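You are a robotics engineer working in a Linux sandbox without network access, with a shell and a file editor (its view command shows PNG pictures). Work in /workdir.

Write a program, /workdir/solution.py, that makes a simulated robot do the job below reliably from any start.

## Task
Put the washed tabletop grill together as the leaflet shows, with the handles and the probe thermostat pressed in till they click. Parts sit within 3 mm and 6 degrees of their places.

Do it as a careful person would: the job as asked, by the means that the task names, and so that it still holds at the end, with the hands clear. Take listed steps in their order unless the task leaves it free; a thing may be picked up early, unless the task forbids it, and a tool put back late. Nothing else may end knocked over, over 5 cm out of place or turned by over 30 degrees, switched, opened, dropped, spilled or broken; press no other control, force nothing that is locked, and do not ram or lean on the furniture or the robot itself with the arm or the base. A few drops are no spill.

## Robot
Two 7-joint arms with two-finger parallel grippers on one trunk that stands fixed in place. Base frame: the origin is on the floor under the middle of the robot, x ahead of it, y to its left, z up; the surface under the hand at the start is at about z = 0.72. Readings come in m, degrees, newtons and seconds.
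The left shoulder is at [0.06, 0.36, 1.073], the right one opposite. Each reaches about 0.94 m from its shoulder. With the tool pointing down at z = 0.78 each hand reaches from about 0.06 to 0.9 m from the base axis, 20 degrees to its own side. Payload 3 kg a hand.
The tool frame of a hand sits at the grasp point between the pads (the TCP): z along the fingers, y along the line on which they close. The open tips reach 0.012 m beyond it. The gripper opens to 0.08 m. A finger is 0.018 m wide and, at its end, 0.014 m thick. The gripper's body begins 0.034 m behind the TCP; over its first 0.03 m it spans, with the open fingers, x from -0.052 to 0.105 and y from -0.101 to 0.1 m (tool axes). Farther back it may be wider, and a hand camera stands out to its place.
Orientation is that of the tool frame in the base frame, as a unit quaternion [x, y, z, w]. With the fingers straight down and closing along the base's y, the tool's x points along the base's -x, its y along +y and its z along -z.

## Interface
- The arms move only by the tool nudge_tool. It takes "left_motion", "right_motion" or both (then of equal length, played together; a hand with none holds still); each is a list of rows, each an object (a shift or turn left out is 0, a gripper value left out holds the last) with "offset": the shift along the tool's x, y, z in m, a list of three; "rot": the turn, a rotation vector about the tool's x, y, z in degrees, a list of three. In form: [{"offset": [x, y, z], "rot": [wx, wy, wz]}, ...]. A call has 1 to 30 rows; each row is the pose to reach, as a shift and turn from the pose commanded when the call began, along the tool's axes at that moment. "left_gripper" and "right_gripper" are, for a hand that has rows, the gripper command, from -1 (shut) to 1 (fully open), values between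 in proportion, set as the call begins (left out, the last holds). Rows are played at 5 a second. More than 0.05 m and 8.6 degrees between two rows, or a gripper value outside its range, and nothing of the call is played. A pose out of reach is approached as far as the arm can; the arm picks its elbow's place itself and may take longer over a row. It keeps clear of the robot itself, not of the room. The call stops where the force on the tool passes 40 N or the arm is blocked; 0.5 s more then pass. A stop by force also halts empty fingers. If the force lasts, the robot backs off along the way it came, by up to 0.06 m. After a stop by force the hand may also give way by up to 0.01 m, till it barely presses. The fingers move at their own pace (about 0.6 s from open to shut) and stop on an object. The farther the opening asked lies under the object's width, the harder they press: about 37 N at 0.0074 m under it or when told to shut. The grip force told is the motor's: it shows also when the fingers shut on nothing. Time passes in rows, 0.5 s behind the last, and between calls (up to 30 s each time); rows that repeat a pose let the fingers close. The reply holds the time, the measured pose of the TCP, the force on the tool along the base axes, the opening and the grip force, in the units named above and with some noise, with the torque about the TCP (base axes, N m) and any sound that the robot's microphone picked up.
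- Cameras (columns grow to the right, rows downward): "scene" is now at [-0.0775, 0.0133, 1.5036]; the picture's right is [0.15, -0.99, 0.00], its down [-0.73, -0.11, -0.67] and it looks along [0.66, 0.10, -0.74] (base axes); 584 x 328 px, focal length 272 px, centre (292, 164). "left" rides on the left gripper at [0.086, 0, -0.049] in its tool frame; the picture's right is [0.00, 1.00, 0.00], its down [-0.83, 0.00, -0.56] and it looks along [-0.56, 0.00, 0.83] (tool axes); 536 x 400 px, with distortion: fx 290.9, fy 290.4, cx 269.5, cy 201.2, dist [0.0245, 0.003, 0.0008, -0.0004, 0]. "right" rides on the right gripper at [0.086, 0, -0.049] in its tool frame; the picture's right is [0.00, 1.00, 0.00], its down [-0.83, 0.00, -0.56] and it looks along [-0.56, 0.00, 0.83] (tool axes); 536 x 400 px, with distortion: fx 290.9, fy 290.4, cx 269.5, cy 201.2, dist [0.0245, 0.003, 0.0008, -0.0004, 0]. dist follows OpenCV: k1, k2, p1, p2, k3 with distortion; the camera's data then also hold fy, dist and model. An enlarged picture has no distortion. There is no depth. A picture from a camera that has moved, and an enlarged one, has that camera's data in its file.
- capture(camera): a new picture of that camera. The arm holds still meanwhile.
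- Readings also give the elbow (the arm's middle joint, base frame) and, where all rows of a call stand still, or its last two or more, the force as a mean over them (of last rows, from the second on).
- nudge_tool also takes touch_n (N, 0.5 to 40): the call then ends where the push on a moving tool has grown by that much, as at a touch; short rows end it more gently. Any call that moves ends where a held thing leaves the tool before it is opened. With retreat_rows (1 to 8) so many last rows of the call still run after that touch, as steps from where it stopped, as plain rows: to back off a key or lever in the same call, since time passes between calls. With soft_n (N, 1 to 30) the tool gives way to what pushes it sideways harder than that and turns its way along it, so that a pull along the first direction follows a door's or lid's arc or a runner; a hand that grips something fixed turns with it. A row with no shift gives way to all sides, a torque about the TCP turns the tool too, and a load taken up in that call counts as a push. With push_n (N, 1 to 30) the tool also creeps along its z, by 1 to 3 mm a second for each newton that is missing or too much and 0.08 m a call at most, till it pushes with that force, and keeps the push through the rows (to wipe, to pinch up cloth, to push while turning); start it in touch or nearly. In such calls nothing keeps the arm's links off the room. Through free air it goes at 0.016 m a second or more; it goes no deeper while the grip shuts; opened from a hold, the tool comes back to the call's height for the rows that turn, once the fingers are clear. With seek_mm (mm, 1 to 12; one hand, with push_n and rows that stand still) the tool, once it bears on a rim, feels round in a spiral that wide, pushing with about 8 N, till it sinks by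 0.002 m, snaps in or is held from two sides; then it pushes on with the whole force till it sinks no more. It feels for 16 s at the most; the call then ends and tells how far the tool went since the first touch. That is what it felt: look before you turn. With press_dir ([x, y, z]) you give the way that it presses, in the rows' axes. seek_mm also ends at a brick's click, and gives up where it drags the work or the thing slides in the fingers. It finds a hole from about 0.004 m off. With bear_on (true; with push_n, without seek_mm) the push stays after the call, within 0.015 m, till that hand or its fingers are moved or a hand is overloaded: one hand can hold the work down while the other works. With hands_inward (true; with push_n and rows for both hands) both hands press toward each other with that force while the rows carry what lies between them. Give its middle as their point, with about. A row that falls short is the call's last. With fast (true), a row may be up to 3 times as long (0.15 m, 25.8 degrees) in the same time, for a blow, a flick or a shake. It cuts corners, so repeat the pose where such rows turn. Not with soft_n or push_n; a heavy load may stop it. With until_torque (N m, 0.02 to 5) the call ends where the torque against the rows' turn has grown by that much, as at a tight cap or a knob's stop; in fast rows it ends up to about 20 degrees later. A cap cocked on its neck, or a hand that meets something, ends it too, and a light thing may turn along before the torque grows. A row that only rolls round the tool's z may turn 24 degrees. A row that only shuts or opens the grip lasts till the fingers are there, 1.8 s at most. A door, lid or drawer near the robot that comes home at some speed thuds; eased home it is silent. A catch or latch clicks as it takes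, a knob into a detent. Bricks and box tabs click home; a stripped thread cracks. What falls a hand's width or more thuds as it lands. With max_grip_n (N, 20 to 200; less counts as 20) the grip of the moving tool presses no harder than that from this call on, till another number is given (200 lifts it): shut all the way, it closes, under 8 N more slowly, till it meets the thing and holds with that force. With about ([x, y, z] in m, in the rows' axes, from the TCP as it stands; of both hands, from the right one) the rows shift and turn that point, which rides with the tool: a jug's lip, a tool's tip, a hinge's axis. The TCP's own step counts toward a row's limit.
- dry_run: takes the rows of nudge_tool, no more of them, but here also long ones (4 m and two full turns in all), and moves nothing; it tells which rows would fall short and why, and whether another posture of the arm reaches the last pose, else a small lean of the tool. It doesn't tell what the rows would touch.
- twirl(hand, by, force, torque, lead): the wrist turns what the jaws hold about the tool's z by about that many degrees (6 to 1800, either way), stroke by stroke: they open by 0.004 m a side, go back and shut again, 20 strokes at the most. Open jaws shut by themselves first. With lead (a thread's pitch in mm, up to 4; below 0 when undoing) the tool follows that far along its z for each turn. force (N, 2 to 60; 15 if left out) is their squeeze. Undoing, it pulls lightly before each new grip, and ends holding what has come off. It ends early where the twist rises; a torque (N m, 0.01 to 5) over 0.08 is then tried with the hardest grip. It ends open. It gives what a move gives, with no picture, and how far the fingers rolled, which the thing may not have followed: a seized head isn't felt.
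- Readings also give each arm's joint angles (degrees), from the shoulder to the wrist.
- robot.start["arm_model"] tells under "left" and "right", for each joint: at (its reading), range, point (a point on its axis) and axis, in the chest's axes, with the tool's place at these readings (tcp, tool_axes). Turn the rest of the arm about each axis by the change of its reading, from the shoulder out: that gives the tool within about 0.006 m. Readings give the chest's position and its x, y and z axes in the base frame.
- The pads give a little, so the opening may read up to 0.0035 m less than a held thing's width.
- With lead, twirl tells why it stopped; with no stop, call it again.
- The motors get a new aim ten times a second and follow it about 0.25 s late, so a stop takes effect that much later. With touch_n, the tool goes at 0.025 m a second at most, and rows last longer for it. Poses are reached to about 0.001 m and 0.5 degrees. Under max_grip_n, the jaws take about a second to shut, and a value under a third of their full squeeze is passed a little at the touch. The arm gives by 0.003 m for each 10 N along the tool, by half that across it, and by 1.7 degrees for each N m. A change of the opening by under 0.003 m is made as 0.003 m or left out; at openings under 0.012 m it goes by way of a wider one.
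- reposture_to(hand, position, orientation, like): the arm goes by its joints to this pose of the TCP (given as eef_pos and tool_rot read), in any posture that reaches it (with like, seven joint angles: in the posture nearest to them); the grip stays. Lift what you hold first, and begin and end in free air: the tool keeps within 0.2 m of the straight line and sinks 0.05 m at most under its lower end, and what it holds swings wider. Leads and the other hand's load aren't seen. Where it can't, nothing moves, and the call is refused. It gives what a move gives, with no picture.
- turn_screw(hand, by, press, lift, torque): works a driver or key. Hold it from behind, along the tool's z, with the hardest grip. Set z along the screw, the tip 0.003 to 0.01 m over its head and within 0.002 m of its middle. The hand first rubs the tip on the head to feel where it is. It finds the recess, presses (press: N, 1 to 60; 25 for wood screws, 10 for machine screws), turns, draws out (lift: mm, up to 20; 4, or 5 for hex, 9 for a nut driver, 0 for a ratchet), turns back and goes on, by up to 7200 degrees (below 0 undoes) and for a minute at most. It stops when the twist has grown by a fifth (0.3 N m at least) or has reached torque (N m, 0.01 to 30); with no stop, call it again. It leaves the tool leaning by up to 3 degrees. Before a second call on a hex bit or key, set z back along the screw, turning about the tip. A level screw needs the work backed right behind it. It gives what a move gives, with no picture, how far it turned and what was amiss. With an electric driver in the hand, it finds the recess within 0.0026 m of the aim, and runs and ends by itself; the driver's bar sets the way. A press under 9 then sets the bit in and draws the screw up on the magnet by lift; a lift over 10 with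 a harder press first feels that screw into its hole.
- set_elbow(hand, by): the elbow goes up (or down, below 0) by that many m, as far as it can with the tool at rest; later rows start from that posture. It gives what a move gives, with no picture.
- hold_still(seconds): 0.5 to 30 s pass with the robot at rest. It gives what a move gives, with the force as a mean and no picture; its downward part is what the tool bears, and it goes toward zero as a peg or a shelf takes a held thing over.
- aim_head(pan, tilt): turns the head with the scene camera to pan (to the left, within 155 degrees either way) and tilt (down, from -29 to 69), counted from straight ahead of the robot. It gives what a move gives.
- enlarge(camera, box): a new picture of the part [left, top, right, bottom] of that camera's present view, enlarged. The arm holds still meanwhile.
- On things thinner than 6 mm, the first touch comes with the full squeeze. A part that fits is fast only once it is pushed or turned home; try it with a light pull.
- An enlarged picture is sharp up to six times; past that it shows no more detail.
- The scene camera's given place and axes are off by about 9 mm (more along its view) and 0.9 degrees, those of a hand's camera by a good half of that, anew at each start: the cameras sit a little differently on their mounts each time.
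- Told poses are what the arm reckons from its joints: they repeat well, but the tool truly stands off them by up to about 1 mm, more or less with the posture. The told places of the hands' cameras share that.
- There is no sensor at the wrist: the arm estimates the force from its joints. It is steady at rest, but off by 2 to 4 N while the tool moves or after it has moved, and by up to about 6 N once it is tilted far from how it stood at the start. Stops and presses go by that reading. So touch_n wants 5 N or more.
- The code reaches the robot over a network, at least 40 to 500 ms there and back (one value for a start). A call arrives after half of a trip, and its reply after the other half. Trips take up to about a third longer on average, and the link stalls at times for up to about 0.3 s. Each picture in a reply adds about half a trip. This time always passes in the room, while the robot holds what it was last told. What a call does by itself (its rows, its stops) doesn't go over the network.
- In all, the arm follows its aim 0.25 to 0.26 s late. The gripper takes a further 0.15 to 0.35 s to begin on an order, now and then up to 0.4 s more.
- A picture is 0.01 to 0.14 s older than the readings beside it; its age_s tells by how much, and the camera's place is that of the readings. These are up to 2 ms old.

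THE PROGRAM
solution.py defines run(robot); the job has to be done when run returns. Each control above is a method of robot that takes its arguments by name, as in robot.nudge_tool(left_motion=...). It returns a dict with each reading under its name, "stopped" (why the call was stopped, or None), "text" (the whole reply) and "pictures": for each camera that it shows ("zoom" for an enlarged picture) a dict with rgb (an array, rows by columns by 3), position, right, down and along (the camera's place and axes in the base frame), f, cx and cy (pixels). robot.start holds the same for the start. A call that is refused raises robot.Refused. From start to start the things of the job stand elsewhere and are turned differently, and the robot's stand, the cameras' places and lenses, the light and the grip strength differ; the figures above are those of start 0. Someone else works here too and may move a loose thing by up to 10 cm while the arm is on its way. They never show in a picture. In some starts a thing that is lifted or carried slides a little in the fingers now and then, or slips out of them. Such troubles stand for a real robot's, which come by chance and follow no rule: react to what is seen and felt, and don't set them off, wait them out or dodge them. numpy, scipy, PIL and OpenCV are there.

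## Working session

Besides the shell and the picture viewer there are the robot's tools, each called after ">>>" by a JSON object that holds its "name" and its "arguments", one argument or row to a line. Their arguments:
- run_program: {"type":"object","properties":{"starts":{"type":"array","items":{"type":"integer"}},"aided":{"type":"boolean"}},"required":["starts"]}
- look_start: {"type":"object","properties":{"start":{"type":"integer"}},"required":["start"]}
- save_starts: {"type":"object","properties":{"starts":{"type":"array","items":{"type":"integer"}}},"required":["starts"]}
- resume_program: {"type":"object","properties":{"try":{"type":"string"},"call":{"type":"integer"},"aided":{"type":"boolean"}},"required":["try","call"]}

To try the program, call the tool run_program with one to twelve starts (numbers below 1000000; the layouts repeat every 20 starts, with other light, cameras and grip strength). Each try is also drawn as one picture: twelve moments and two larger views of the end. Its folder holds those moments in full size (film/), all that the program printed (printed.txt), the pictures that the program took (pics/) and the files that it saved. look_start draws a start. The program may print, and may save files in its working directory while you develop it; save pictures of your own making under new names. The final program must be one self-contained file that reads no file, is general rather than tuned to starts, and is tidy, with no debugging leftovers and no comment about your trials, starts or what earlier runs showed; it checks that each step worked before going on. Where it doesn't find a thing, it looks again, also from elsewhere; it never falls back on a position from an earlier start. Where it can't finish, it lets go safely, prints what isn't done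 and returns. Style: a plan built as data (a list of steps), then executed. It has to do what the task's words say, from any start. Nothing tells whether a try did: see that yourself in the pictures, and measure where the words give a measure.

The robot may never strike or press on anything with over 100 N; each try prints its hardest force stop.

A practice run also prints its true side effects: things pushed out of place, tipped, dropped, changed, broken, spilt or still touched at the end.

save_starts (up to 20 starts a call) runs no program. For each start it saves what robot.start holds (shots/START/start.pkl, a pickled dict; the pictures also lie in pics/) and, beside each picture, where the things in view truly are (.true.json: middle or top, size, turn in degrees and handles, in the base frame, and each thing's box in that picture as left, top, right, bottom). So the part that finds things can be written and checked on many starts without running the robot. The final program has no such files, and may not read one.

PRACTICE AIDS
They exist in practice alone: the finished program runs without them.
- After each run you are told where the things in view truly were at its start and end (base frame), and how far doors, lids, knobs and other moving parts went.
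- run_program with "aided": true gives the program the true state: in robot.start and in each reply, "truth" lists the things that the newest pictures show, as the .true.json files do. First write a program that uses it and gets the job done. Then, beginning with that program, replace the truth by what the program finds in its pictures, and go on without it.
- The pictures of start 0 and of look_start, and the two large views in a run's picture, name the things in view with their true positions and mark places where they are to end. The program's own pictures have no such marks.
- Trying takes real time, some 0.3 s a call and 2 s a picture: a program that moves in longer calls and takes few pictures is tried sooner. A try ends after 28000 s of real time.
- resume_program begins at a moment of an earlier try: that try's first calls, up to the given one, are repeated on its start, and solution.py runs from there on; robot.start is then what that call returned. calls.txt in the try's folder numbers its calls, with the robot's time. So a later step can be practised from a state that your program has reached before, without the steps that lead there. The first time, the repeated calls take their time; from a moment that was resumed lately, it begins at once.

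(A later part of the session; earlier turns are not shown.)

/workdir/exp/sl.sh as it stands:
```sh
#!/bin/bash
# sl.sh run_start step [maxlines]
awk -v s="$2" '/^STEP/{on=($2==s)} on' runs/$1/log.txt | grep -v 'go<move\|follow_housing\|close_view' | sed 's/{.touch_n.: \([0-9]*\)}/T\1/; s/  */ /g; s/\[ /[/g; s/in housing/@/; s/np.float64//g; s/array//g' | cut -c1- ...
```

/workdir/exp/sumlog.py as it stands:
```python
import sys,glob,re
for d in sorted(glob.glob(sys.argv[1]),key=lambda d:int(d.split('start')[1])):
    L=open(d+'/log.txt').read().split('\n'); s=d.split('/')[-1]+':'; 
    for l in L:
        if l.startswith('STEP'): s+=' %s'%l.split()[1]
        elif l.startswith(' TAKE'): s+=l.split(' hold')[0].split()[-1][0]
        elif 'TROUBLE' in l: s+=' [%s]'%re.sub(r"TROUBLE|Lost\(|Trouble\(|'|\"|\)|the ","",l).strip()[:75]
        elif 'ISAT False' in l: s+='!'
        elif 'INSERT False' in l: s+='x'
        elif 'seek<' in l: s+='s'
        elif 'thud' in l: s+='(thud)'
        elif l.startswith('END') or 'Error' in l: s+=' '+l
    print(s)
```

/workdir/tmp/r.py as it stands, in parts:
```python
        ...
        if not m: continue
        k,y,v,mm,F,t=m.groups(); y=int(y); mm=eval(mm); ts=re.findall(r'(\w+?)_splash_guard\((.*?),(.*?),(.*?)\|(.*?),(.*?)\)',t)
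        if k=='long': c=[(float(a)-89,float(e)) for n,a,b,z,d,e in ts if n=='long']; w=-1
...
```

>>> {"name": "run_program", "arguments": {
  "starts": [80,81,82,83,84,85,86,87,88,89,90,91],
  "aided": true
}}

```text
start 80: the program ran to its end; ended at 943 s after 474 calls; force stops 0; side effects: none; picture: runs/021_start80/film.png
truly, at the start (base frame, m): grill housing middle [0.615, 0.265, 0.751], turned -90.0 degrees; cooking plate middle [0.516, 0.624, 0.739], turned -91.0 degrees; heat reflector middle [0.695, 0.62, 0.735], turned -91.0 degrees; insulator middle [0.482, 0.105, 0.733], turned -153.0 degrees; insulator middle [0.6, 0.007, 0.739], turned -90.0 degrees; insulator middle [0.6, -0.036, 0.739], turned -90.0 degrees; insulator middle [0.6, -0.079, 0.739], turned -90.0 degrees; heating element middle [0.736, -0.035, 0.737], turned -90.0 degrees; grease chute middle [0.6, -0.128, 0.739], turned -90.0 degrees; grease cup middle [0.505, -0.075, 0.739], turned -90.0 degrees; bun warmer middle [0.685, -0.242, 0.733], turned 174.0 degrees; long splash guard middle [0.802, 0.27, 0.759], turned -96.0 degrees; sloped splash guard middle [0.777, 0.272, 0.759], turned -96.0 degrees; sloped splash guard middle [0.752, 0.274, 0.759], turned -96.0 degrees; carrying handle middle [0.655, 0.018, 0.751], turned 0.0 degrees; carrying handle middle [0.655, -0.092, 0.751], turned 0.0 degrees
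truly, at the end (base frame, m): grill housing middle [0.615, 0.265, 0.751], turned -90.0 degrees; cooking plate middle [0.615, 0.265, 0.79], turned -90.0 degrees; heat reflector middle [0.615, 0.266, 0.767], turned -90.0 degrees; insulator middle [0.56, 0.17, 0.773], turned 59.0 degrees; insulator middle [0.669, 0.36, 0.773], turned -94.0 degrees; insulator middle [0.67, 0.17, 0.773], turned -140.0 degrees; insulator middle [0.561, 0.36, 0.773], turned -19.0 degrees; heating element middle [0.614, 0.264, 0.771], turned -90.0 degrees; grease chute middle [0.526, 0.266, 0.771], turned -89.0 degrees; grease cup middle [0.542, 0.266, 0.743], turned -90.0 degrees; bun warmer middle [0.658, 0.264, 0.826], turned -90.0 degrees; long splash guard middle [0.706, 0.266, 0.799], turned -90.0 degrees; sloped splash guard middle [0.621, 0.392, 0.799], turned 0.0 degrees; sloped splash guard middle [0.62, 0.137, 0.799], turned 0.0 degrees; carrying handle middle [0.615, 0.418, 0.782], turned 90.0 degrees; carrying handle middle [0.615, 0.112, 0.782], turned 90.0 degrees

start 81: the program ran to its end; ended at 1032 s after 627 calls; force stops 0; side effects: none; picture: runs/021_start81/film.png
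truly, at the start (base frame, m): grill housing middle [0.615, 0.165, 0.751], turned -90.0 degrees; cooking plate middle [0.528, 0.498, 0.739], turned -85.0 degrees; heat reflector middle [0.706, 0.515, 0.735], turned -85.0 degrees; insulator middle [0.634, -0.043, 0.739], turned 171.0 degrees; insulator middle [0.614, -0.094, 0.739], turned -85.0 degrees; insulator middle [0.628, -0.151, 0.739], turned -52.0 degrees; insulator middle [0.621, -0.179, 0.739], turned -85.0 degrees; heating element middle [0.753, -0.125, 0.737], turned -85.0 degrees; grease chute middle [0.625, -0.228, 0.739], turned -85.0 degrees; grease cup middle [0.547, -0.171, 0.739], turned -172.0 degrees; bun warmer middle [0.645, -0.281, 0.736], turned 5.0 degrees; long splash guard middle [0.792, 0.138, 0.759], turned -91.0 degrees; sloped splash guard middle [0.767, 0.138, 0.759], turned -91.0 degrees; sloped splash guard middle [0.742, 0.139, 0.759], turned -91.0 degrees; carrying handle middle [0.668, -0.078, 0.751], turned 5.0 degrees; carrying handle middle [0.677, -0.188, 0.751], turned 5.0 degrees
truly, at the end (base frame, m): grill housing middle [0.616, 0.165, 0.751], turned -90.0 degrees; cooking plate middle [0.616, 0.166, 0.79], turned -90.0 degrees; heat reflector middle [0.615, 0.166, 0.767], turned -89.0 degrees; insulator middle [0.56, 0.26, 0.773], turned -110.0 degrees; insulator middle [0.67, 0.26, 0.773], turned -67.0 degrees; heating element middle [0.616, 0.164, 0.771], turned -90.0 degrees; grease chute middle [0.527, 0.164, 0.771], turned -90.0 degrees; grease cup middle [0.542, 0.164, 0.743], turned -90.0 degrees; bun warmer middle [0.659, 0.165, 0.826], turned -90.0 degrees; long splash guard middle [0.707, 0.167, 0.799], turned -90.0 degrees; sloped splash guard middle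 [0.619, 0.292, 0.799], turned 0.0 degrees; sloped splash guard middle [0.622, 0.036, 0.799], turned 0.0 degrees; carrying handle middle [0.615, 0.318, 0.782], turned 90.0 degrees; carrying handle middle [0.616, 0.012, 0.782], turned -90.0 degrees; probe thermostat middle [0.499, 0.077, 0.748], turned -90.0 degrees; plate drying board middle [0.611, 0.506, 0.723], turned -85.0 degrees

start 82: the program ran to its end; ended at 1321 s after 704 calls; force stops 0; side effects: none; picture: runs/021_start82/film.png
truly, at the start (base frame, m): grill housing middle [0.665, 0.265, 0.751], turned -90.0 degrees; cooking plate middle [0.589, 0.616, 0.739], turned -84.0 degrees; heat reflector middle [0.767, 0.634, 0.735], turned -84.0 degrees; insulator middle [0.65, 0.05, 0.739], turned -90.0 degrees; insulator middle [0.65, 0.007, 0.739], turned -90.0 degrees; insulator middle [0.594, 0.088, 0.728], turned 3.0 degrees; insulator middle [0.65, -0.079, 0.739], turned -90.0 degrees; heating element middle [0.813, -0.054, 0.737], turned 74.0 degrees; grease chute middle [0.65, -0.128, 0.739], turned -90.0 degrees; grease cup middle [0.554, -0.075, 0.739], turned -90.0 degrees; bun warmer middle [0.68, -0.228, 0.733], turned 173.0 degrees; long splash guard middle [0.855, 0.24, 0.759], turned -96.0 degrees; sloped splash guard middle [0.83, 0.243, 0.759], turned -96.0 degrees; sloped splash guard middle [0.805, 0.245, 0.759], turned -96.0 degrees; carrying handle middle [0.705, 0.018, 0.751], turned 0.0 degrees; carrying handle middle [0.705, -0.092, 0.751], turned 0.0 degrees
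truly, at the end (base frame, m): grill housing middle [0.665, 0.265, 0.751], turned -90.0 degrees; cooking plate middle [0.666, 0.265, 0.79], turned -90.0 degrees; heat reflector middle [0.665, 0.265, 0.767], turned -90.0 degrees; insulator middle [0.72, 0.17, 0.773], turned -94.0 degrees; insulator middle [0.72, 0.36, 0.773], turned 56.0 degrees; insulator middle [0.61, 0.17, 0.773], turned -144.0 degrees; insulator middle [0.61, 0.36, 0.773], turned -10.0 degrees; heating element middle [0.665, 0.264, 0.771], turned -90.0 degrees; grease chute middle [0.575, 0.265, 0.771], turned -90.0 degrees; grease cup middle [0.592, 0.266, 0.743], turned -90.0 degrees; bun warmer middle [0.709, 0.266, 0.826], turned 90.0 degrees; long splash guard middle [0.756, 0.264, 0.799], turned -90.0 degrees; sloped splash guard middle [0.669, 0.393, 0.799], turned 0.0 degrees; sloped splash guard middle [0.67, 0.138, 0.799], turned 0.0 degrees; carrying handle middle [0.665, 0.418, 0.782], turned 90.0 degrees; carrying handle middle [0.665, 0.112, 0.782], turned -90.0 degrees

start 83: the program ran to its end; ended at 325 s after 138 calls; force stops 0; side effects: none; picture: runs/021_start83/film.png
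truly, at the start (base frame, m): grill housing middle [0.615, 0.115, 0.751], turned -90.0 degrees; cooking plate middle [0.519, 0.454, 0.739], turned -84.0 degrees; heat reflector middle [0.705, 0.498, 0.735], turned 84.0 degrees; insulator middle [0.695, -0.191, 0.739], turned -42.0 degrees; insulator middle [0.553, -0.222, 0.739], turned -91.0 degrees; insulator middle [0.614, -0.104, 0.739], turned 158.0 degrees; insulator middle [0.6, -0.229, 0.739], turned -90.0 degrees; heating element middle [0.791, -0.18, 0.734], turned -96.0 degrees; grease chute middle [0.6, -0.278, 0.739], turned -90.0 degrees; grease cup middle [0.481, -0.237, 0.739], turned -5.0 degrees; bun warmer middle [0.587, -0.401, 0.733], turned -19.0 degrees; long splash guard middle [0.807, 0.081, 0.759], turned -94.0 degrees; sloped splash guard middle [0.782, 0.083, 0.759], turned -94.0 degrees; sloped splash guard middle [0.757, 0.084, 0.759], turned -94.0 degrees; carrying handle middle [0.655, -0.132, 0.751], turned 0.0 degrees; carrying handle middle [0.655, -0.242, 0.751], turned 0.0 degrees
truly, at the end (base frame, m): grill housing middle [0.615, 0.115, 0.751], turned -90.0 degrees; cooking plate middle [0.519, 0.454, 0.739], turned -84.0 degrees; heat reflector middle [0.705, 0.498, 0.735], turned 84.0 degrees; insulator middle [0.695, -0.191, 0.739], turned -42.0 degrees; insulator middle [0.553, -0.222, 0.739], turned -91.0 degrees; insulator middle [0.614, -0.104, 0.739], turned 158.0 degrees; insulator middle [0.6, -0.229, 0.739], turned -90.0 degrees; heating element middle [0.791, -0.18, 0.734], turned -96.0 degrees; grease chute middle [0.526, 0.115, 0.771], turned -87.0 degrees; grease cup middle [0.481, -0.237, 0.739], turned -5.0 degrees; bun warmer middle [0.587, -0.401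, 0.733], turned -19.0 degrees; long splash guard middle [0.807, 0.081, 0.759], turned -94.0 degrees; sloped splash guard middle [0.782, 0.083, 0.759], turned -94.0 degrees; sloped splash guard middle [0.757, 0.084, 0.759], turned -94.0 degrees; carrying handle middle [0.655, -0.132, 0.751], turned 0.0 degrees; carrying handle middle [0.655, -0.242, 0.751], turned 0.0 degrees
Stopped, since the grease chute cannot be brought to its place by either hand. Not put in: grease chute, heat reflector, insulator, insulator, insulator, insulator, heating element, cooking plate, carrying handle, carrying handle, sloped splash guard, sloped splash guard, long splash guard, bun warmer, probe thermostat, grease cup.

start 84: the program ran to its end; ended at 1109 s after 548 calls; force stops 0; side effects: none; picture: runs/021_start84/film.png
truly, at the start (base frame, m): grill housing middle [0.565, 0.115, 0.751], turned -90.0 degrees; cooking plate middle [0.495, 0.505, 0.739], turned -108.0 degrees; heat reflector middle [0.665, 0.449, 0.735], turned -108.0 degrees; insulator middle [0.545, -0.111, 0.739], turned -87.0 degrees; insulator middle [0.643, -0.066, 0.728], turned -10.0 degrees; insulator middle [0.55, -0.197, 0.739], turned -87.0 degrees; insulator middle [0.552, -0.24, 0.739], turned -87.0 degrees; heating element middle [0.685, -0.189, 0.737], turned -87.0 degrees; grease chute middle [0.555, -0.289, 0.739], turned -87.0 degrees; grease cup middle [0.433, -0.249, 0.739], turned 15.0 degrees; bun warmer middle [0.573, -0.342, 0.736], turned 3.0 degrees; long splash guard middle [0.766, 0.077, 0.759], turned -91.0 degrees; sloped splash guard middle [0.741, 0.078, 0.759], turned -91.0 degrees; sloped splash guard middle [0.716, 0.078, 0.759], turned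 -91.0 degrees; carrying handle middle [0.602, -0.14, 0.751], turned 3.0 degrees; carrying handle middle [0.608, -0.25, 0.751], turned 3.0 degrees
truly, at the end (base frame, m): grill housing middle [0.565, 0.115, 0.751], turned -90.0 degrees; cooking plate middle [0.566, 0.117, 0.79], turned -89.0 degrees; heat reflector middle [0.565, 0.116, 0.767], turned -90.0 degrees; insulator middle [0.51, 0.02, 0.773], turned 173.0 degrees; heating element middle [0.565, 0.114, 0.771], turned -90.0 degrees; grease chute middle [0.476, 0.115, 0.771], turned -88.0 degrees; grease cup middle [0.492, 0.115, 0.743], turned -90.0 degrees; bun warmer middle [0.609, 0.116, 0.826], turned 90.0 degrees; long splash guard middle [0.656, 0.115, 0.799], turned -90.0 degrees; sloped splash guard middle [0.57, 0.242, 0.799], turned 0.0 degrees; sloped splash guard middle [0.57, -0.012, 0.799], turned 0.0 degrees; carrying handle middle [0.565, 0.268, 0.782], turned 90.0 degrees; carrying handle middle [0.565, -0.038, 0.782], turned -90.0 degrees; probe thermostat middle [0.448, 0.027, 0.748], turned -90.0 degrees; plate drying board middle [0.574, 0.479, 0.723], turned -108.0 degrees; fittings drying board middle [0.567, -0.23, 0.729], turned -87.0 degrees

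start 85: the program ran to its end; ended at 926 s after 498 calls; force stops 0; side effects: none; picture: runs/021_start85/film.png
truly, at the start (base frame, m): grill housing middle [0.515, 0.065, 0.751], turned -90.0 degrees; cooking plate middle [0.435, 0.406, 0.739], turned -86.0 degrees; heat reflector middle [0.649, 0.468, 0.735], turned -86.0 degrees; insulator middle [0.483, -0.137, 0.739], turned 88.0 degrees; insulator middle [0.512, -0.194, 0.739], turned -172.0 degrees; insulator middle [0.5, -0.236, 0.739], turned -90.0 degrees; insulator middle [0.5, -0.279, 0.739], turned -90.0 degrees; heating element middle [0.68, -0.376, 0.734], turned 92.0 degrees; grease chute middle [0.513, -0.323, 0.739], turned 85.0 degrees; grease cup middle [0.406, -0.282, 0.739], turned -130.0 degrees; bun warmer middle [0.47, -0.439, 0.733], turned 18.0 degrees; long splash guard middle [0.698, 0.068, 0.759], turned -89.0 degrees; sloped splash guard middle [0.673, 0.067, 0.759], turned -89.0 degrees; sloped splash guard middle [0.648, 0.066, 0.759], turned -89.0 degrees; carrying handle middle [0.555, -0.182, 0.751], turned 0.0 degrees; carrying handle middle [0.555, -0.292, 0.751], turned 0.0 degrees
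truly, at the end (base frame, m): grill housing middle [0.517, 0.064, 0.751], turned -89.0 degrees; cooking plate middle [0.516, 0.064, 0.79], turned -89.0 degrees; heat reflector middle [0.518, 0.064, 0.767], turned -89.0 degrees; insulator middle [0.461, 0.159, 0.773], turned 161.0 degrees; insulator middle [0.573, -0.03, 0.773], turned 162.0 degrees; heating element middle [0.517, 0.063, 0.771], turned -89.0 degrees; grease chute middle [0.427, 0.063, 0.771], turned 91.0 degrees; grease cup middle [0.443, 0.063, 0.743], turned -90.0 degrees; bun warmer middle [0.559, 0.069, 0.826], turned 91.0 degrees; long splash guard middle [0.608, 0.066, 0.799], turned -89.0 degrees; sloped splash guard middle [0.519, 0.193, 0.799], turned 1.0 degrees; sloped splash guard middle [0.523, -0.062, 0.799], turned 1.0 degrees; carrying handle middle [0.515, 0.217, 0.782], turned -89.0 degrees; carrying handle middle [0.52, -0.089, 0.782], turned -89.0 degrees; probe thermostat middle [0.402, -0.026, 0.748], turned -89.0 degrees; plate drying board middle [0.518, 0.412, 0.723], turned -86.0 degrees

start 86: the program ran to its end; ended at 1007 s after 606 calls; force stops 0; side effects: none; picture: runs/021_start86/film.png
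truly, at the start (base frame, m): grill housing middle [0.565, 0.215, 0.751], turned -90.0 degrees; cooking plate middle [0.458, 0.583, 0.739], turned -93.0 degrees; heat reflector middle [0.637, 0.575, 0.735], turned -93.0 degrees; insulator middle [0.55, 0.0, 0.739], turned -90.0 degrees; insulator middle [0.55, -0.043, 0.739], turned -90.0 degrees; insulator middle [0.476, 0.043, 0.728], turned -176.0 degrees; insulator middle [0.55, -0.129, 0.739], turned -90.0 degrees; heating element middle [0.686, -0.086, 0.737], turned -90.0 degrees; grease chute middle [0.55, -0.178, 0.739], turned -90.0 degrees; grease cup middle [0.433, -0.124, 0.739], turned 115.0 degrees; bun warmer middle [0.574, -0.316, 0.73], turned -5.0 degrees; long splash guard middle [0.765, 0.229, 0.759], turned -91.0 degrees; sloped splash guard middle [0.74, 0.229, 0.759], turned -91.0 degrees; sloped splash guard middle [0.715, 0.23, 0.759], turned -91.0 degrees; carrying handle middle [0.605, -0.032, 0.751], turned 0.0 degrees; carrying handle middle [0.605, -0.142, 0.751], turned 0.0 degrees
truly, at the end (base frame, m): grill housing middle [0.565, 0.215, 0.751], turned -90.0 degrees; cooking plate middle [0.566, 0.216, 0.79], turned -90.0 degrees; heat reflector middle [0.566, 0.214, 0.767], turned -90.0 degrees; insulator middle [0.51, 0.309, 0.773], turned 94.0 degrees; insulator middle [0.62, 0.12, 0.773], turned 93.0 degrees; insulator middle [0.51, 0.119, 0.773], turned 38.0 degrees; heating element middle [0.566, 0.215, 0.771], turned -90.0 degrees; grease chute middle [0.476, 0.216, 0.771], turned -90.0 degrees; grease cup middle [0.492, 0.215, 0.743], turned -90.0 degrees; bun warmer middle [0.608, 0.219, 0.826], turned -90.0 degrees; long splash guard middle [0.656, 0.214, 0.799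], turned -90.0 degrees; sloped splash guard middle [0.57, 0.344, 0.799], turned 0.0 degrees; sloped splash guard middle [0.57, 0.089, 0.799], turned 0.0 degrees; carrying handle middle [0.565, 0.062, 0.782], turned -90.0 degrees; carrying handle middle [0.565, 0.368, 0.782], turned 90.0 degrees; probe thermostat middle [0.448, 0.127, 0.748], turned -90.0 degrees

start 87: the program ran to its end; ended at 1206 s after 615 calls; force stops 0; side effects: none; picture: runs/021_start87/film.png
truly, at the start (base frame, m): grill housing middle [0.565, 0.165, 0.751], turned -90.0 degrees; cooking plate middle [0.493, 0.542, 0.739], turned -92.0 degrees; heat reflector middle [0.66, 0.564, 0.735], turned -93.0 degrees; insulator middle [0.569, -0.038, 0.739], turned 21.0 degrees; insulator middle [0.538, -0.18, 0.739], turned 22.0 degrees; insulator middle [0.55, -0.136, 0.739], turned -90.0 degrees; insulator middle [0.533, -0.041, 0.739], turned 37.0 degrees; heating element middle [0.686, -0.135, 0.737], turned -90.0 degrees; grease chute middle [0.432, 0.006, 0.733], turned 68.0 degrees; grease cup middle [0.455, -0.175, 0.739], turned -90.0 degrees; bun warmer middle [0.565, -0.282, 0.736], turned 0.0 degrees; long splash guard middle [0.764, 0.161, 0.759], turned -93.0 degrees; sloped splash guard middle [0.739, 0.163, 0.759], turned -93.0 degrees; sloped splash guard middle [0.714, 0.164, 0.759], turned -93.0 degrees; carrying handle middle [0.605, -0.082, 0.751], turned 0.0 degrees; carrying handle middle [0.605, -0.192, 0.751], turned 0.0 degrees
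truly, at the end (base frame, m): grill housing middle [0.565, 0.165, 0.751], turned -90.0 degrees; cooking plate middle [0.565, 0.166, 0.79], turned -90.0 degrees; heat reflector middle [0.566, 0.164, 0.767], turned -90.0 degrees; heating element middle [0.565, 0.165, 0.771], turned -90.0 degrees; grease chute middle [0.476, 0.165, 0.771], turned 90.0 degrees; grease cup middle [0.492, 0.166, 0.743], turned -90.0 degrees; bun warmer middle [0.608, 0.164, 0.826], turned -90.0 degrees; long splash guard middle [0.656, 0.165, 0.799], turned -90.0 degrees; sloped splash guard middle [0.569, 0.291, 0.799], turned 0.0 degrees; sloped splash guard middle [0.569, 0.038, 0.799], turned 0.0 degrees; carrying handle middle [0.565, 0.318, 0.782], turned -90.0 degrees; carrying handle middle [0.565, 0.012, 0.782], turned -90.0 degrees; probe thermostat middle [0.448, 0.077, 0.748], turned -90.0 degrees; plate drying board middle [0.576, 0.538, 0.723], turned -92.0 degrees; fittings drying board middle [0.565, -0.17, 0.729], turned -90.0 degrees

start 88: the program ran to its end; ended at 1298 s after 595 calls; force stops 0; side effects: none; picture: runs/021_start88/film.png
truly, at the start (base frame, m): grill housing middle [0.565, 0.265, 0.751], turned -90.0 degrees; cooking plate middle [0.488, 0.607, 0.739], turned -86.0 degrees; heat reflector middle [0.701, 0.61, 0.735], turned 93.0 degrees; insulator middle [0.504, 0.089, 0.728], turned 178.0 degrees; insulator middle [0.535, 0.012, 0.739], turned 86.0 degrees; insulator middle [0.55, -0.036, 0.739], turned -90.0 degrees; insulator middle [0.55, -0.079, 0.739], turned -90.0 degrees; heating element middle [0.694, -0.046, 0.737], turned 103.0 degrees; grease chute middle [0.55, -0.128, 0.739], turned -90.0 degrees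; grease cup middle [0.454, -0.075, 0.739], turned -90.0 degrees; bun warmer middle [0.565, -0.182, 0.736], turned 0.0 degrees; long splash guard middle [0.755, 0.305, 0.759], turned -84.0 degrees; sloped splash guard middle [0.73, 0.302, 0.759], turned -84.0 degrees; sloped splash guard middle [0.705, 0.3, 0.759], turned -84.0 degrees; carrying handle middle [0.605, 0.018, 0.751], turned 0.0 degrees; carrying handle middle [0.605, -0.092, 0.751], turned 0.0 degrees
truly, at the end (base frame, m): grill housing middle [0.566, 0.265, 0.751], turned -90.0 degrees; cooking plate middle [0.565, 0.264, 0.79], turned -90.0 degrees; heat reflector middle [0.566, 0.263, 0.767], turned -90.0 degrees; insulator middle [0.511, 0.169, 0.773], turned 172.0 degrees; insulator middle [0.62, 0.36, 0.773], turned 132.0 degrees; insulator middle [0.621, 0.17, 0.773], turned -143.0 degrees; insulator middle [0.51, 0.36, 0.773], turned 86.0 degrees; heating element middle [0.566, 0.263, 0.771], turned -90.0 degrees; grease chute middle [0.476, 0.264, 0.771], turned -90.0 degrees; grease cup middle [0.492, 0.265, 0.743], turned -90.0 degrees; bun warmer middle [0.609, 0.264, 0.826], turned -90.0 degrees; long splash guard middle [0.657, 0.264, 0.799], turned 90.0 degrees; sloped splash guard middle [0.571, 0.392, 0.799], turned 0.0 degrees; sloped splash guard middle [0.572, 0.137, 0.799], turned 0.0 degrees; carrying handle middle [0.565, 0.418, 0.782], turned 91.0 degrees; carrying handle middle [0.567, 0.112, 0.782], turned 90.0 degrees

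start 89: the program ran to its end; ended at 848 s after 501 calls; force stops 0; side effects: none; picture: runs/021_start89/film.png
truly, at the start (base frame, m): grill housing middle [0.565, 0.215, 0.751], turned -90.0 degrees; cooking plate middle [0.481, 0.562, 0.739], turned -98.0 degrees; heat reflector middle [0.659, 0.538, 0.735], turned -98.0 degrees; insulator middle [0.55, 0.0, 0.739], turned -90.0 degrees; insulator middle [0.55, -0.043, 0.739], turned -90.0 degrees; insulator middle [0.531, -0.092, 0.739], turned 52.0 degrees; insulator middle [0.55, -0.129, 0.739], turned -90.0 degrees; heating element middle [0.686, -0.085, 0.737], turned -90.0 degrees; grease chute middle [0.55, -0.178, 0.739], turned -90.0 degrees; grease cup middle [0.455, -0.125, 0.739], turned -90.0 degrees; bun warmer middle [0.565, -0.232, 0.736], turned 0.0 degrees; long splash guard middle [0.758, 0.18, 0.759], turned -97.0 degrees; sloped splash guard middle [0.733, 0.183, 0.759], turned -97.0 degrees; sloped splash guard middle [0.708, 0.186, 0.759], turned -97.0 degrees; carrying handle middle [0.605, -0.032, 0.751], turned 0.0 degrees; carrying handle middle [0.605, -0.142, 0.751], turned 0.0 degrees
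truly, at the end (base frame, m): grill housing middle [0.565, 0.215, 0.751], turned -90.0 degrees; cooking plate middle [0.564, 0.216, 0.79], turned -90.0 degrees; heat reflector middle [0.567, 0.215, 0.767], turned -90.0 degrees; heating element middle [0.565, 0.214, 0.771], turned -90.0 degrees; grease chute middle [0.476, 0.214, 0.771], turned -89.0 degrees; grease cup middle [0.492, 0.213, 0.743], turned -90.0 degrees; bun warmer middle [0.608, 0.215, 0.826], turned -90.0 degrees; long splash guard middle [0.656, 0.216, 0.799], turned -90.0 degrees; sloped splash guard middle [0.57, 0.342, 0.799], turned 0.0 degrees; sloped splash guard middle [0.571, 0.087, 0.799], turned 0.0 degrees; carrying handle middle [0.565, 0.368, 0.782], turned 90.0 degrees; carrying handle middle [0.566, 0.062, 0.782], turned -90.0 degrees; probe thermostat middle [0.449, 0.127, 0.748], turned -90.0 degrees; plate drying board middle [0.564, 0.551, 0.723], turned -98.0 degrees

start 90: the program ran to its end; ended at 952 s after 507 calls; force stops 0; side effects: none; picture: runs/021_start90/film.png
truly, at the start (base frame, m): grill housing middle [0.665, 0.165, 0.751], turned -90.0 degrees; cooking plate middle [0.595, 0.54, 0.739], turned -90.0 degrees; heat reflector middle [0.774, 0.539, 0.735], turned -90.0 degrees; insulator middle [0.65, -0.05, 0.739], turned -90.0 degrees; insulator middle [0.65, -0.093, 0.739], turned -90.0 degrees; insulator middle [0.665, -0.136, 0.739], turned -14.0 degrees; insulator middle [0.65, -0.179, 0.739], turned -90.0 degrees; heating element middle [0.832, -0.197, 0.734], turned -175.0 degrees; grease chute middle [0.65, -0.228, 0.739], turned -90.0 degrees; grease cup middle [0.533, -0.177, 0.739], turned 132.0 degrees; bun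 warmer middle [0.698, -0.337, 0.733], turned 156.0 degrees; long splash guard middle [0.861, 0.119, 0.759], turned -90.0 degrees; sloped splash guard middle [0.836, 0.119, 0.759], turned -90.0 degrees; sloped splash guard middle [0.811, 0.119, 0.759], turned -90.0 degrees; carrying handle middle [0.705, -0.082, 0.751], turned 0.0 degrees; carrying handle middle [0.705, -0.192, 0.751], turned 0.0 degrees
truly, at the end (base frame, m): grill housing middle [0.665, 0.165, 0.751], turned -90.0 degrees; cooking plate middle [0.666, 0.166, 0.79], turned -90.0 degrees; heat reflector middle [0.666, 0.164, 0.767], turned -90.0 degrees; insulator middle [0.719, 0.07, 0.773], turned 110.0 degrees; insulator middle [0.719, 0.26, 0.773], turned -86.0 degrees; insulator middle [0.611, 0.26, 0.773], turned 156.0 degrees; insulator middle [0.61, 0.07, 0.773], turned -36.0 degrees; heating element middle [0.666, 0.165, 0.771], turned -89.0 degrees; grease chute middle [0.577, 0.166, 0.771], turned -90.0 degrees; grease cup middle [0.591, 0.166, 0.743], turned -90.0 degrees; bun warmer middle [0.709, 0.167, 0.826], turned -90.0 degrees; long splash guard middle [0.756, 0.164, 0.799], turned -90.0 degrees; sloped splash guard middle [0.671, 0.293, 0.799], turned 0.0 degrees; sloped splash guard middle [0.671, 0.038, 0.799], turned 0.0 degrees; carrying handle middle [0.665, 0.318, 0.782], turned -90.0 degrees; carrying handle middle [0.665, 0.012, 0.782], turned -90.0 degrees

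start 91: the program ran to its end; ended at 1168 s after 602 calls; force stops 0; side effects: none; picture: runs/021_start91/film.png
truly, at the start (base frame, m): grill housing middle [0.665, 0.115, 0.751], turned -90.0 degrees; cooking plate middle [0.593, 0.535, 0.739], turned -111.0 degrees; heat reflector middle [0.786, 0.436, 0.735], turned -95.0 degrees; insulator middle [0.697, -0.113, 0.739], turned 45.0 degrees; insulator middle [0.746, -0.074, 0.733], turned 20.0 degrees; insulator middle [0.679, -0.195, 0.739], turned -89.0 degrees; insulator middle [0.68, -0.238, 0.739], turned -89.0 degrees; heating element middle [0.815, -0.193, 0.737], turned -89.0 degrees; grease chute middle [0.68, -0.287, 0.739], turned -89.0 degrees; grease cup middle [0.584, -0.235, 0.739], turned -89.0 degrees; bun warmer middle [0.696, -0.341, 0.736], turned 1.0 degrees; long splash guard middle [0.861, 0.061, 0.759], turned -96.0 degrees; sloped splash guard middle [0.836, 0.064, 0.759], turned -96.0 degrees; sloped splash guard middle [0.811, 0.066, 0.759], turned -96.0 degrees; carrying handle middle [0.734, -0.14, 0.751], turned 1.0 degrees; carrying handle middle [0.735, -0.25, 0.751], turned 1.0 degrees
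truly, at the end (base frame, m): grill housing middle [0.665, 0.115, 0.751], turned -90.0 degrees; cooking plate middle [0.664, 0.116, 0.79], turned -90.0 degrees; heat reflector middle [0.665, 0.116, 0.767], turned -90.0 degrees; insulator middle [0.61, 0.21, 0.773], turned -81.0 degrees; insulator middle [0.609, 0.019, 0.773], turned 157.0 degrees; insulator middle [0.719, 0.21, 0.773], turned -22.0 degrees; heating element middle [0.666, 0.114, 0.771], turned -90.0 degrees; grease chute middle [0.575, 0.115, 0.771], turned -90.0 degrees; grease cup middle [0.592, 0.114, 0.743], turned -90.0 degrees; bun warmer middle [0.708, 0.115, 0.826], turned -90.0 degrees; long splash guard middle [0.755, 0.116, 0.799], turned -90.0 degrees; sloped splash guard middle [0.67, 0.242, 0.799], turned 0.0 degrees; sloped splash guard middle [0.67, -0.013, 0.799], turned 0.0 degrees; carrying handle middle [0.665, -0.038, 0.782], turned -90.0 degrees; carrying handle middle [0.665, 0.268, 0.782], turned 90.0 degrees; probe thermostat middle [0.548, 0.027, 0.748], turned -90.0 degrees
```

```bash
cd /workdir; python3 exp/sumlog.py 'runs/021_*' | cut -c1-700; for i in 80 81 82 84 85 86 87 88 89 90 91; do echo $i $(grep TRUTH runs/021_start$i/log.txt | tr ' ' '\n' | grep -i 'guard\|warmer\|plate(\|cup\|thermo' | sed 's/_splash_guard//; s/cooking_//; s/grease_//; s/bun_//; s/probe_thermostat/th/'); done
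```

```text
021_start80: 0l 1l 2l 3l 4l 5r 6r 7l 8l 9r 10l 11l 12l 13l 14r 15r END t 942 real 1798 calls 474
021_start81: 0r 1l 2l 3r 4l 5r 6r 7l 8l 9r 10l 11l 12lxxx!!lxxxx! 13r 14r 15r END t 1032 real 1979 calls 627
021_start82: 0l 1l 2l 3l 4l 5rrl 6r [heating element cannot be made out in fingers call 254]r [heating element cannot be made out in fingers call 286]r [heating element slipped out of fingers call 318]ll 7l 8l 9r [carrying handle slipped out of fingers call 445]r 10l 11l 12l 13l 14r 15r!r END t 1320 real 2388 calls 704
021_start83: 0r!! [(choose grease chute cannot be brought to its place by either hand call 87] [(choose grease chute cannot be brought to its place by either hand call 95] [(choose grease chute cannot be brought to its place by either hand call 103] [(choose grease chute cannot be brought to its place by either hand call 111] [(choose grease chute cannot be brought to its place by either hand call 119] [(choose grease chute cannot be brought to its place by either hand call 127] [(choose grease chute cannot be brought to its place by either hand call 135] END t 325 real 777 calls 138
021_start84: 0r 1l 2l 3r 4r 5llr 6r 7l 8l 9r 10l 11l 12l [long splash guard is not where it was call 402]lx 13r 14l 15r END t 1108 real 2057 calls 548
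021_start85: 0r 1l 2l 3l 4r 5r 6r 7l 8r 9r 10r 11r 12r 13r 14l 15lx END t 926 real 1900 calls 498
021_start86: 0r 1l 2l 3r 4l 5rrr 6r 7l 8l 9r 10l!!l 11l 12l!!lx 13r 14r 15r END t 1007 real 1913 calls 606
021_start87: 0r [grease chute is not where it was call 55]l 1l 2l 3r 4l 5r 6r 7l 8l 9r 10l 11l!!r 12l 13r!!l 14r 15l [grease cup is not where it was call 535]lr END t 1206 real 2145 calls 615
021_start88: 0r 1l 2l 3l 4l 5 [(choose insulator cannot be brought to its place by either hand call 160]lrrr 6l 7l! 8l 9rs 10lx 11l 12l [long splash guard is not where it was call 455]l 13l 14r 15r END t 1298 real 2314 calls 595
021_start89: 0r 1l 2l 3r 4l 5l 6r 7l 8l 9r 10l 11l!!r 12l 13r 14r 15r END t 848 real 1711 calls 501
021_start90: 0r 1l [heat reflector is not where it was call 78]l 2l 3l 4l 5r 6r 7l 8l 9r 10l 11lx 12l 13r 14r 15r END t 952 real 1801 calls 507
021_start91: 0r [grease chute is not where it was call 52] [(choose grease chute cannot be brought to its place by either hand call 64]rr 1lsx 2l 3r 4r 5r 6r 7l 8l 9r 10l 11l!!r 12l [long splash guard slipped out of fingers call 468]l 13r 14l 15l END t 1167 real 2078 calls 602
80 plate(0,0,70|-90,0) cup(-73,1,23|-90,0) warmer(43,-1,106|-90,0) long(91,1,79|-90,3) sloped(6,127,79|0,4) sloped(5,-128,79|0,1)
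81 plate(0,1,70|-90,0) cup(-74,-1,23|-90,0) warmer(43,0,106|-90,0) long(91,2,79|-90,4) sloped(3,127,79|0,4) sloped(6,-129,79|0,1)
82 plate(1,0,70|-90,0) cup(-73,1,23|-90,0) warmer(44,1,106|90,0) long(91,-1,79|-90,2) sloped(4,128,79|0,1) sloped(5,-127,79|0,4)
84 plate(1,2,70|-89,0) cup(-73,0,23|-90,0) warmer(44,1,106|90,0) long(91,0,79|-90,3) sloped(5,127,79|0,3) sloped(5,-127,79|0,3)
85 plate(-1,0,70|-90,0) cup(-74,0,23|-91,0) warmer(42,4,106|90,0) long(91,0,79|-90,3) sloped(4,129,79|0,0) sloped(4,-126,79|0,6)
86 plate(1,1,70|-90,0) cup(-73,0,23|-90,0) warmer(43,4,106|-90,0) long(91,-1,79|-90,3) sloped(5,129,79|0,1) sloped(5,-126,79|0,6)
87 plate(0,1,70|-90,0) cup(-73,1,23|-90,0) warmer(43,-1,106|-90,0) long(91,0,79|-90,3) sloped(4,126,79|0,6) sloped(4,-127,79|0,3)
88 plate(-1,-1,70|-90,0) cup(-74,0,23|-90,0) warmer(43,-1,106|-90,0) long(91,-1,79|90,3) sloped(5,127,79|0,3) sloped(6,-128,79|0,2)
89 plate(-1,1,70|-90,0) cup(-73,-2,23|-90,0) warmer(43,0,106|-90,0) long(91,1,79|-90,2) sloped(5,127,79|0,3) sloped(6,-128,79|0,2)
90 plate(1,1,70|-90,0) cup(-74,1,23|-90,0) warmer(44,2,106|-90,0) long(91,-1,79|-90,3) sloped(6,128,79|0,1) sloped(6,-127,79|0,4)
91 plate(-1,1,70|-90,0) cup(-73,-1,23|-90,0) warmer(43,0,106|-90,0) long(90,1,79|-90,2) sloped(5,127,79|0,2) sloped(5,-128,79|0,1)
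```

```bash
cd /workdir && for s in 85 86 87; do echo == $s; for k in 10 11 13; do exp/sl.sh 021_start$s $k 200 190 | grep 'STEP\|verify\|ISAT\|INSERT\|examine\|TAKE'; done; done | cut -c1-170
```

```text
== 85
STEP 10 sloped splash guard call 299 t 588 real 1325
 TAKE sloped splash guard right hold 5 slack -2 at [162.1 3.1 4.2 3.4 -3.1 -88.4] to [5. 129. 44. 0. 0. 0.]
 INSERT True off [0.3 -2.3 1.1] clicked False
 FIT f143_verify_guard 0.86/353 0.87/175 0.84/177 moved [-0.3 0. -0. 3. 0. 0. ] @ [4.7 129. 44. 3. 0. 0. ]
 ISAT True [-0.3 0. -0. 3. 0. 0. ]
 ISAT True [-0.3 0. -0. 3. 0. 0. ]
STEP 11 sloped splash guard call 330 t 641 real 1421
 TAKE sloped splash guard right hold 5 slack 0 at [137.2 2.2 4.2 3.2 -3.2 -88.6] to [5. -129. 44. 0. 0. 0.]
 INSERT True off [0.4 2. 0.7] clicked False
 FIT f157_verify_guard 0.91/375 0.90/188 0.93/187 moved [-0. 0.1 -0. -2. -0. 0. ] @ [5. -128.9 44. -2. -0. 0. ]
 ISAT True [-0. 0.1 -0. -2. -0. 0. ]
 ISAT True [-0. 0.1 -0. -2. -0. 0. ]
STEP 13 bun warmer call 388 t 732 real 1579
 TAKE bun warmer right hold 1 slack 0 at [-42.5 -504.3 3.8 0.6 -1.5 -71.8] to [43. 0. 96. 0. 0. 0.]
 INSERT True off [-0.1 0.7 -0.6] clicked False
 FIT f183_verify_warmer 0.93/680 0.97/244 0.92/436 moved [-1. 1.8 -0.2 0.1 0.2 -0.1] @ [42. 1.8 95.8 0.1 0.2 -0.1]
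 ISAT True [-1. 1.8 -0.2 0.1 0.2 -0.1]
 ISAT True [-1. 1.8 -0.2 0.1 0.2 -0.1]
== 86
STEP 10 sloped splash guard call 344 t 628 real 1339
 TAKE sloped splash guard left hold 0 slack 2 at [177.7 13.3 4. 3.3 -3.5 -91.1] to [5. 129. 44. 0. 0. 0.]
 INSERT True off [0.2 -2.2 1.1] clicked False
 FIT f166_verify_guard 0.88/410 0.92/221 0.80/190 moved [0.2 -0.1 0.6 4. -0. -0.1] @ [5.2 128.9 44.6 4. -0. -0.1]
 ISAT False [0.2 -0.1 0.6 4. -0. -0.1]
 FIT f168_examine_guard 0.88/430 0.87/212 0.87/219 moved [0.3 -0.2 1.6 3.8 -0.2 -0.1] @ [5.3 128.8 45.6 3.8 -0.2 -0.1]
 ISAT False [0.3 -0.2 1.6 3.8 -0.2 -0.1]
 TAKE sloped splash guard left hold 0 slack 0 at [5.3 128.8 45.6 3.8 -0.2 -0.1] to [5. 129. 44. 0. 0. 0.]
 INSERT True off [0.3 -2.1 0.8] clicked False
 FIT f182_verify_guard 0.89/401 0.96/211 0.81/189 moved [0.3 0.1 -0. 2.1 -0. -0.1] @ [5.3 129.1 44. 2.1 -0. -0.1]
 ISAT True [0.3 0.1 -0. 2.1 -0. -0.1]
 ISAT True [0.3 0.1 -0. 2.1 -0. -0.1]
STEP 11 sloped splash guard call 410 t 721 real 1493
 TAKE sloped splash guard left hold 0 slack 0 at [152.7 13.8 3.7 3.1 -3.5 -91.1] to [5. -129. 44. 0. 0. 0.]
 INSERT True off [-0.2 1.9 0.6] clicked False
 FIT f196_verify_guard 0.93/346 0.92/208 0.94/138 moved [0.1 -0.1 -0. -2.4 0. 0.1] @ [5.1 -129.1 44. -2.4 0. 0.1]
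 ISAT True [0.1 -0.1 -0. -2.4 0. 0.1]
 ISAT True [0.1 -0.1 -0. -2.4 0. 0.1]
STEP 13 bun warmer call 515 t 856 real 1727
 TAKE bun warmer right hold 2 slack 0 at [8.6 -530.1 2.9 1. -1. 85. ] to [43. 0. 96. 0. 0. 0.]
 INSERT True off [0.2 1.5 -0.3] clicked False
 FIT f248_verify_warmer 0.92/803 0.96/325 0.90/478 moved [-0.2 2.4 -0. 0.1 0.1 -0.1] @ [42.8 2.4 96. 0.1 0.1 -0.1]
 ISAT True [-0.2 2.4 -0. 0.1 0.1 -0.1]
 ISAT True [-0.2 2.4 -0. 0.1 0.1 -0.1]
== 87
STEP 10 sloped splash guard call 314 t 661 real 1390
 TAKE sloped splash guard left hold 0 slack 2 at [177.6 -3.7 5. 3.1 -3.5 -93.1] to [5. 129. 44. 0. 0. 0.]
 INSERT True off [-0.1 -2.1 1.1] clicked False
 FIT f153_verify_guard 0.86/392 0.94/206 0.76/186 moved [0.3 0.3 0.2 3. -0. -0. ] @ [5.3 129.3 44.2 3. -0. -0. ]
 ISAT True [0.3 0.3 0.2 3. -0. -0. ]
 ISAT True [0.3 0.3 0.2 3. -0. -0. ]
STEP 11 sloped splash guard call 345 t 715 real 1474
 TAKE sloped splash guard left hold 0 slack 0 at [153.1 -2.3 4.9 3.5 -3.8 -93. ] to [5. -129. 44. 0. 0. 0.]
 INSERT True off [-0.1 2. 0.5] clicked False
 FIT f168_verify_guard 0.90/327 0.89/191 0.92/136 moved [-0.1 -0.3 0. -5.7 -0.1 -0. ] @ [4.9 -129.3 44. -5.7 -0.1 -0. ]
 ISAT False [-0.1 -0.3 0. -5.7 -0.1 -0. ]
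 FIT f170_examine_guard 0.82/433 0.79/214 0.80/219 moved [-0.6 -1.1 1.3 -4.9 -0.2 0.2] @ [4.4 -130.1 45.3 -4.9 -0.2 0.2]
 FIT f171_examine_guard 0.88/430 0.89/212 0.87/218 moved [-0.4 -2.2 1.8 -6.1 -0.1 0. ] @ [4.6 -131.2 45.8 -6.1 -0.1 0. ]
 ISAT False [-0.6 -1.1 1.3 -4.9 -0.2 0.2]
 TAKE sloped splash guard right hold 0 slack 0 at [4.4 -130.1 45.3 -4.9 -0.2 0.2] to [5. -129. 44. 0. 0. 0.]
 INSERT True off [-0.1 2.2 1.4] clicked False
 FIT f186_verify_guard 0.92/354 0.91/218 0.92/134 moved [0.1 -0.1 0. -2.5 0. -0.1] @ [5.1 -129.1 44. -2.5 0. -0.1]
 ISAT True [0.1 -0.1 0. -2.5 0. -0.1]
 ISAT True [0.1 -0.1 0. -2.5 0. -0.1]
STEP 13 bun warmer call 442 t 877 real 1726
 TAKE bun warmer right hold 0 slack 0 at [1.3 -446.3 6.5 -0.3 0.5 90. ] to [43. 0. 96. 0. 0. 0.]
 INSERT True off [-0.3 0.7 -0.3] clicked False
 FIT f212_verify_warmer 0.88/798 0.96/315 0.83/483 moved [-2.7 -0.8 -0.1 0. -0.6 0. ] @ [40.3 -0.8 95.9 0. -0.6 0. ]
 ISAT False [-2.7 -0.8 -0.1 0. -0.6 0. ]
 FIT f214_examine_warmer 0.89/1019 0.82/513 0.96/506 moved [-2.3 -1.8 0.2 -0.2 -0.5 -0. ] @ [40.7 -1.8 96.2 -0.2 -0.5 -0. ]
 ISAT False [-2.3 -1.8 0.2 -0.2 -0.5 -0. ]
 TAKE bun warmer left hold 0 slack 0 at [40.7 -1.8 96.2 -0.2 -0.5 -0. ] to [43. 0. 96. 0. 0. 0.]
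 INSERT True off [0.1 -0.2 0.4] clicked False
 FIT f226_verify_warmer 0.87/809 0.79/313 0.89/496 moved [-0.5 0.8 0.2 0.3 1.2 -0.2] @ [43.5 -0.8 96.2 -1.9 0.4 179.8]
 ISAT True [-0.5 0.8 0.2 0.3 1.2 -0.2]
 ISAT True [-0.5 0.8 0.2 0.3 1.2 -0.2]
```

```bash
cd /workdir && exp/sl.sh 021_start86 13 60 200; grep -n "def warmer_shape" -A22 src/c_parts.py;  grep -n "def side_guard_shape" -A30 src/c_parts.py
```

```text
STEP 13 bun warmer call 515 t 856 real 1727
 TAKE bun warmer right hold 2 slack 0 at [8.6 -530.1 2.9 1. -1. 85. ] to [43. 0. 96. 0. 0. 0.]
 FIT f238_take_warmer 0.81/323 moved [-0.7 -0.2 -2. -0.1 0. 0. ] @ [8.8 -530.8 0.9 1. -1.1 85. ]
 FIT f239_take_warmer 0.81/323 moved [-0.7 -0.8 -2. -0. 0. 0. ] @ [9.4 -530.9 0.9 1. -1. 85. ]
 #524 t876 r go<feel<take n9 T7 err [-0.1 0.2 0.3 -0.1 -0.2 -0.2] F [0. 0.5 2.8] gap 53.7 q [25 38 -20 119 25 43 -189] 
 #525 t878 r go<feel<take n9 T5 err [0.6 -0.3 -0.3 0.1 0.4 0.1] F [-0.9 -0.2 3. ] gap 53.7 q [25 38 -20 119 26 41 -189] 
 #526 t880 r set_gap<take<take n4 g0 err [-0.1 0. 0. 0. 0. 0.1] F [-0.2 -0.2 3. ] gap 46.0 q 
 #527 t883 r go<feel<take n10 T14 err [-0.3 0.2 -0. -0. -0. -0.1] F [0.5 -0.6 -0.1] gap 46.0 q [27 34 -22 121 25 44 -188] 
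 FIT f242_measure_grip_warmer 0.88/479 0.81/182 0.91/297 moved [-0.4 -0.5 -1. 0.6 0.9 0.2] @ [43.1 0.9 144.3 0.5 0.9 0.1]
 FIT f245_measure_grip_warmer 0.85/490 0.76/182 0.91/308 moved [-0.4 -0.5 -1. 0.5 0.9 0.2] @ [42.9 1. 124.4 0.1 -0.3 0.2]
 #537 t898 r go<feel<insert n20 T8 err [-2.9 -0.3 -5.1 0.5 -0.1 -0.1] F [-1.1 0.3 1.4] gap 46.0 q [60 60 -22 67 38 49 -64] stopped in row 20 (right hand): TOUCH 
 INSERT True off [0.2 1.5 -0.3] clicked False
 #538 t900 r set_gap<let_go<put n4 g55.0 err [0. 0.1 0.1 0. 0. 0. ] F [-1. 0.2 1.1] gap 55.0 q 
 FIT f248_verify_warmer 0.92/803 0.96/325 0.90/478 moved [-0.2 2.4 -0. 0.1 0.1 -0.1] @ [42.8 2.4 96. 0.1 0.1 -0.1]
 ISAT True [-0.2 2.4 -0. 0.1 0.1 -0.1]
 ISAT True [-0.2 2.4 -0. 0.1 0.1 -0.1]
126:def warmer_shape():
127-    s = Shape(3)
128-    s.block((-23, 23), (-139, 139), (10, 11.7))
129-    for side in (1, -1):
130-        s.box(sorted((23 * side, 21.1 * side)), (-139, 139), (10, 20))
131-        s.block((-23, 23), sorted((138.8 * side, 137 * side)), (0, 11.7))
132-        s.loop([(x, 138.8 * side, z) for x, z in ((-23, 0), (-23, 11.7), (23, 11.7), (23, 0))], mark=1)
133-    return s
134-
135-
136-def thermostat_shape():
137-    s = Shape(2)
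138-    s.box((-59.7, 0), (-19.8, 19.8), (0, 28), rounding=4.6, glare=-1)
139-    s.rod((0, 0, 14), (33, 0, 14), 5)
140-    s.rod((-35.8, 0, 28), (-35.8, 0, 35.6), 30.3, glare=1)
141-    s.circle((-35.8, 0, 36.1), 29.8, inside=1, mark=1)
142-    s.rectangle((-35.8, -23.4), (-1.7, 1.7), 36.3, inside=-1, mark=1)
143-    return s
144-
145-
146-def cup_shape():
147-    s = Shape(2)
148-    s.block((-27, 48.4), (-35.3, 35.3), (0.8, 2.7))
104:def side_guard_shape():
105-    s = Shape(2)
106-    s.prism([(-70, -1, 0), (70, -1, 0), (70, -1, 62), (-15, -1, 62), (-70, -1, 30)], (0, 2, 0))
107-    s.box((1, 13), (-1, 1), (62, 70), mark=1)
108-    s.box((63, 70), (-1, 1), (62, 70), mark=1)
109-    for y in (1, -1):
110-        for a, b in (((70, 20), (70, 62)), ((63, 62), (13, 62)), ((1, 62), (-15, 62)), ((-15, 62), (-70, 30)),
111-                     ((-70, 30), (-70, 20))):
112-            s.line((a[0], y, a[1]), (b[0], y, b[1]))
113-    return s
114-
115-
116-def back_guard_shape():
117-    s = Shape(2.5)
118-    s.block((-120, 120), (-1, 1), (0, 70))
119-    for y in (1, -1):
120-        s.line((-120, y, 70), (120, y, 70))
121-        for x in (120, -120):
122-            s.line((x, y, 20), (x, y, 70), mark=1)
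123-    return s
124-
125-
126-def warmer_shape():
127-    s = Shape(3)
128-    s.block((-23, 23), (-139, 139), (10, 11.7))
129-    for side in (1, -1):
130-        s.box(sorted((23 * side, 21.1 * side)), (-139, 139), (10, 20))
131-        s.block((-23, 23), sorted((138.8 * side, 137 * side)), (0, 11.7))
132-        s.loop([(x, 138.8 * side, z) for x, z in ((-23, 0), (-23, 11.7), (23, 11.7), (23, 0))], mark=1)
133-    return s
134-
```

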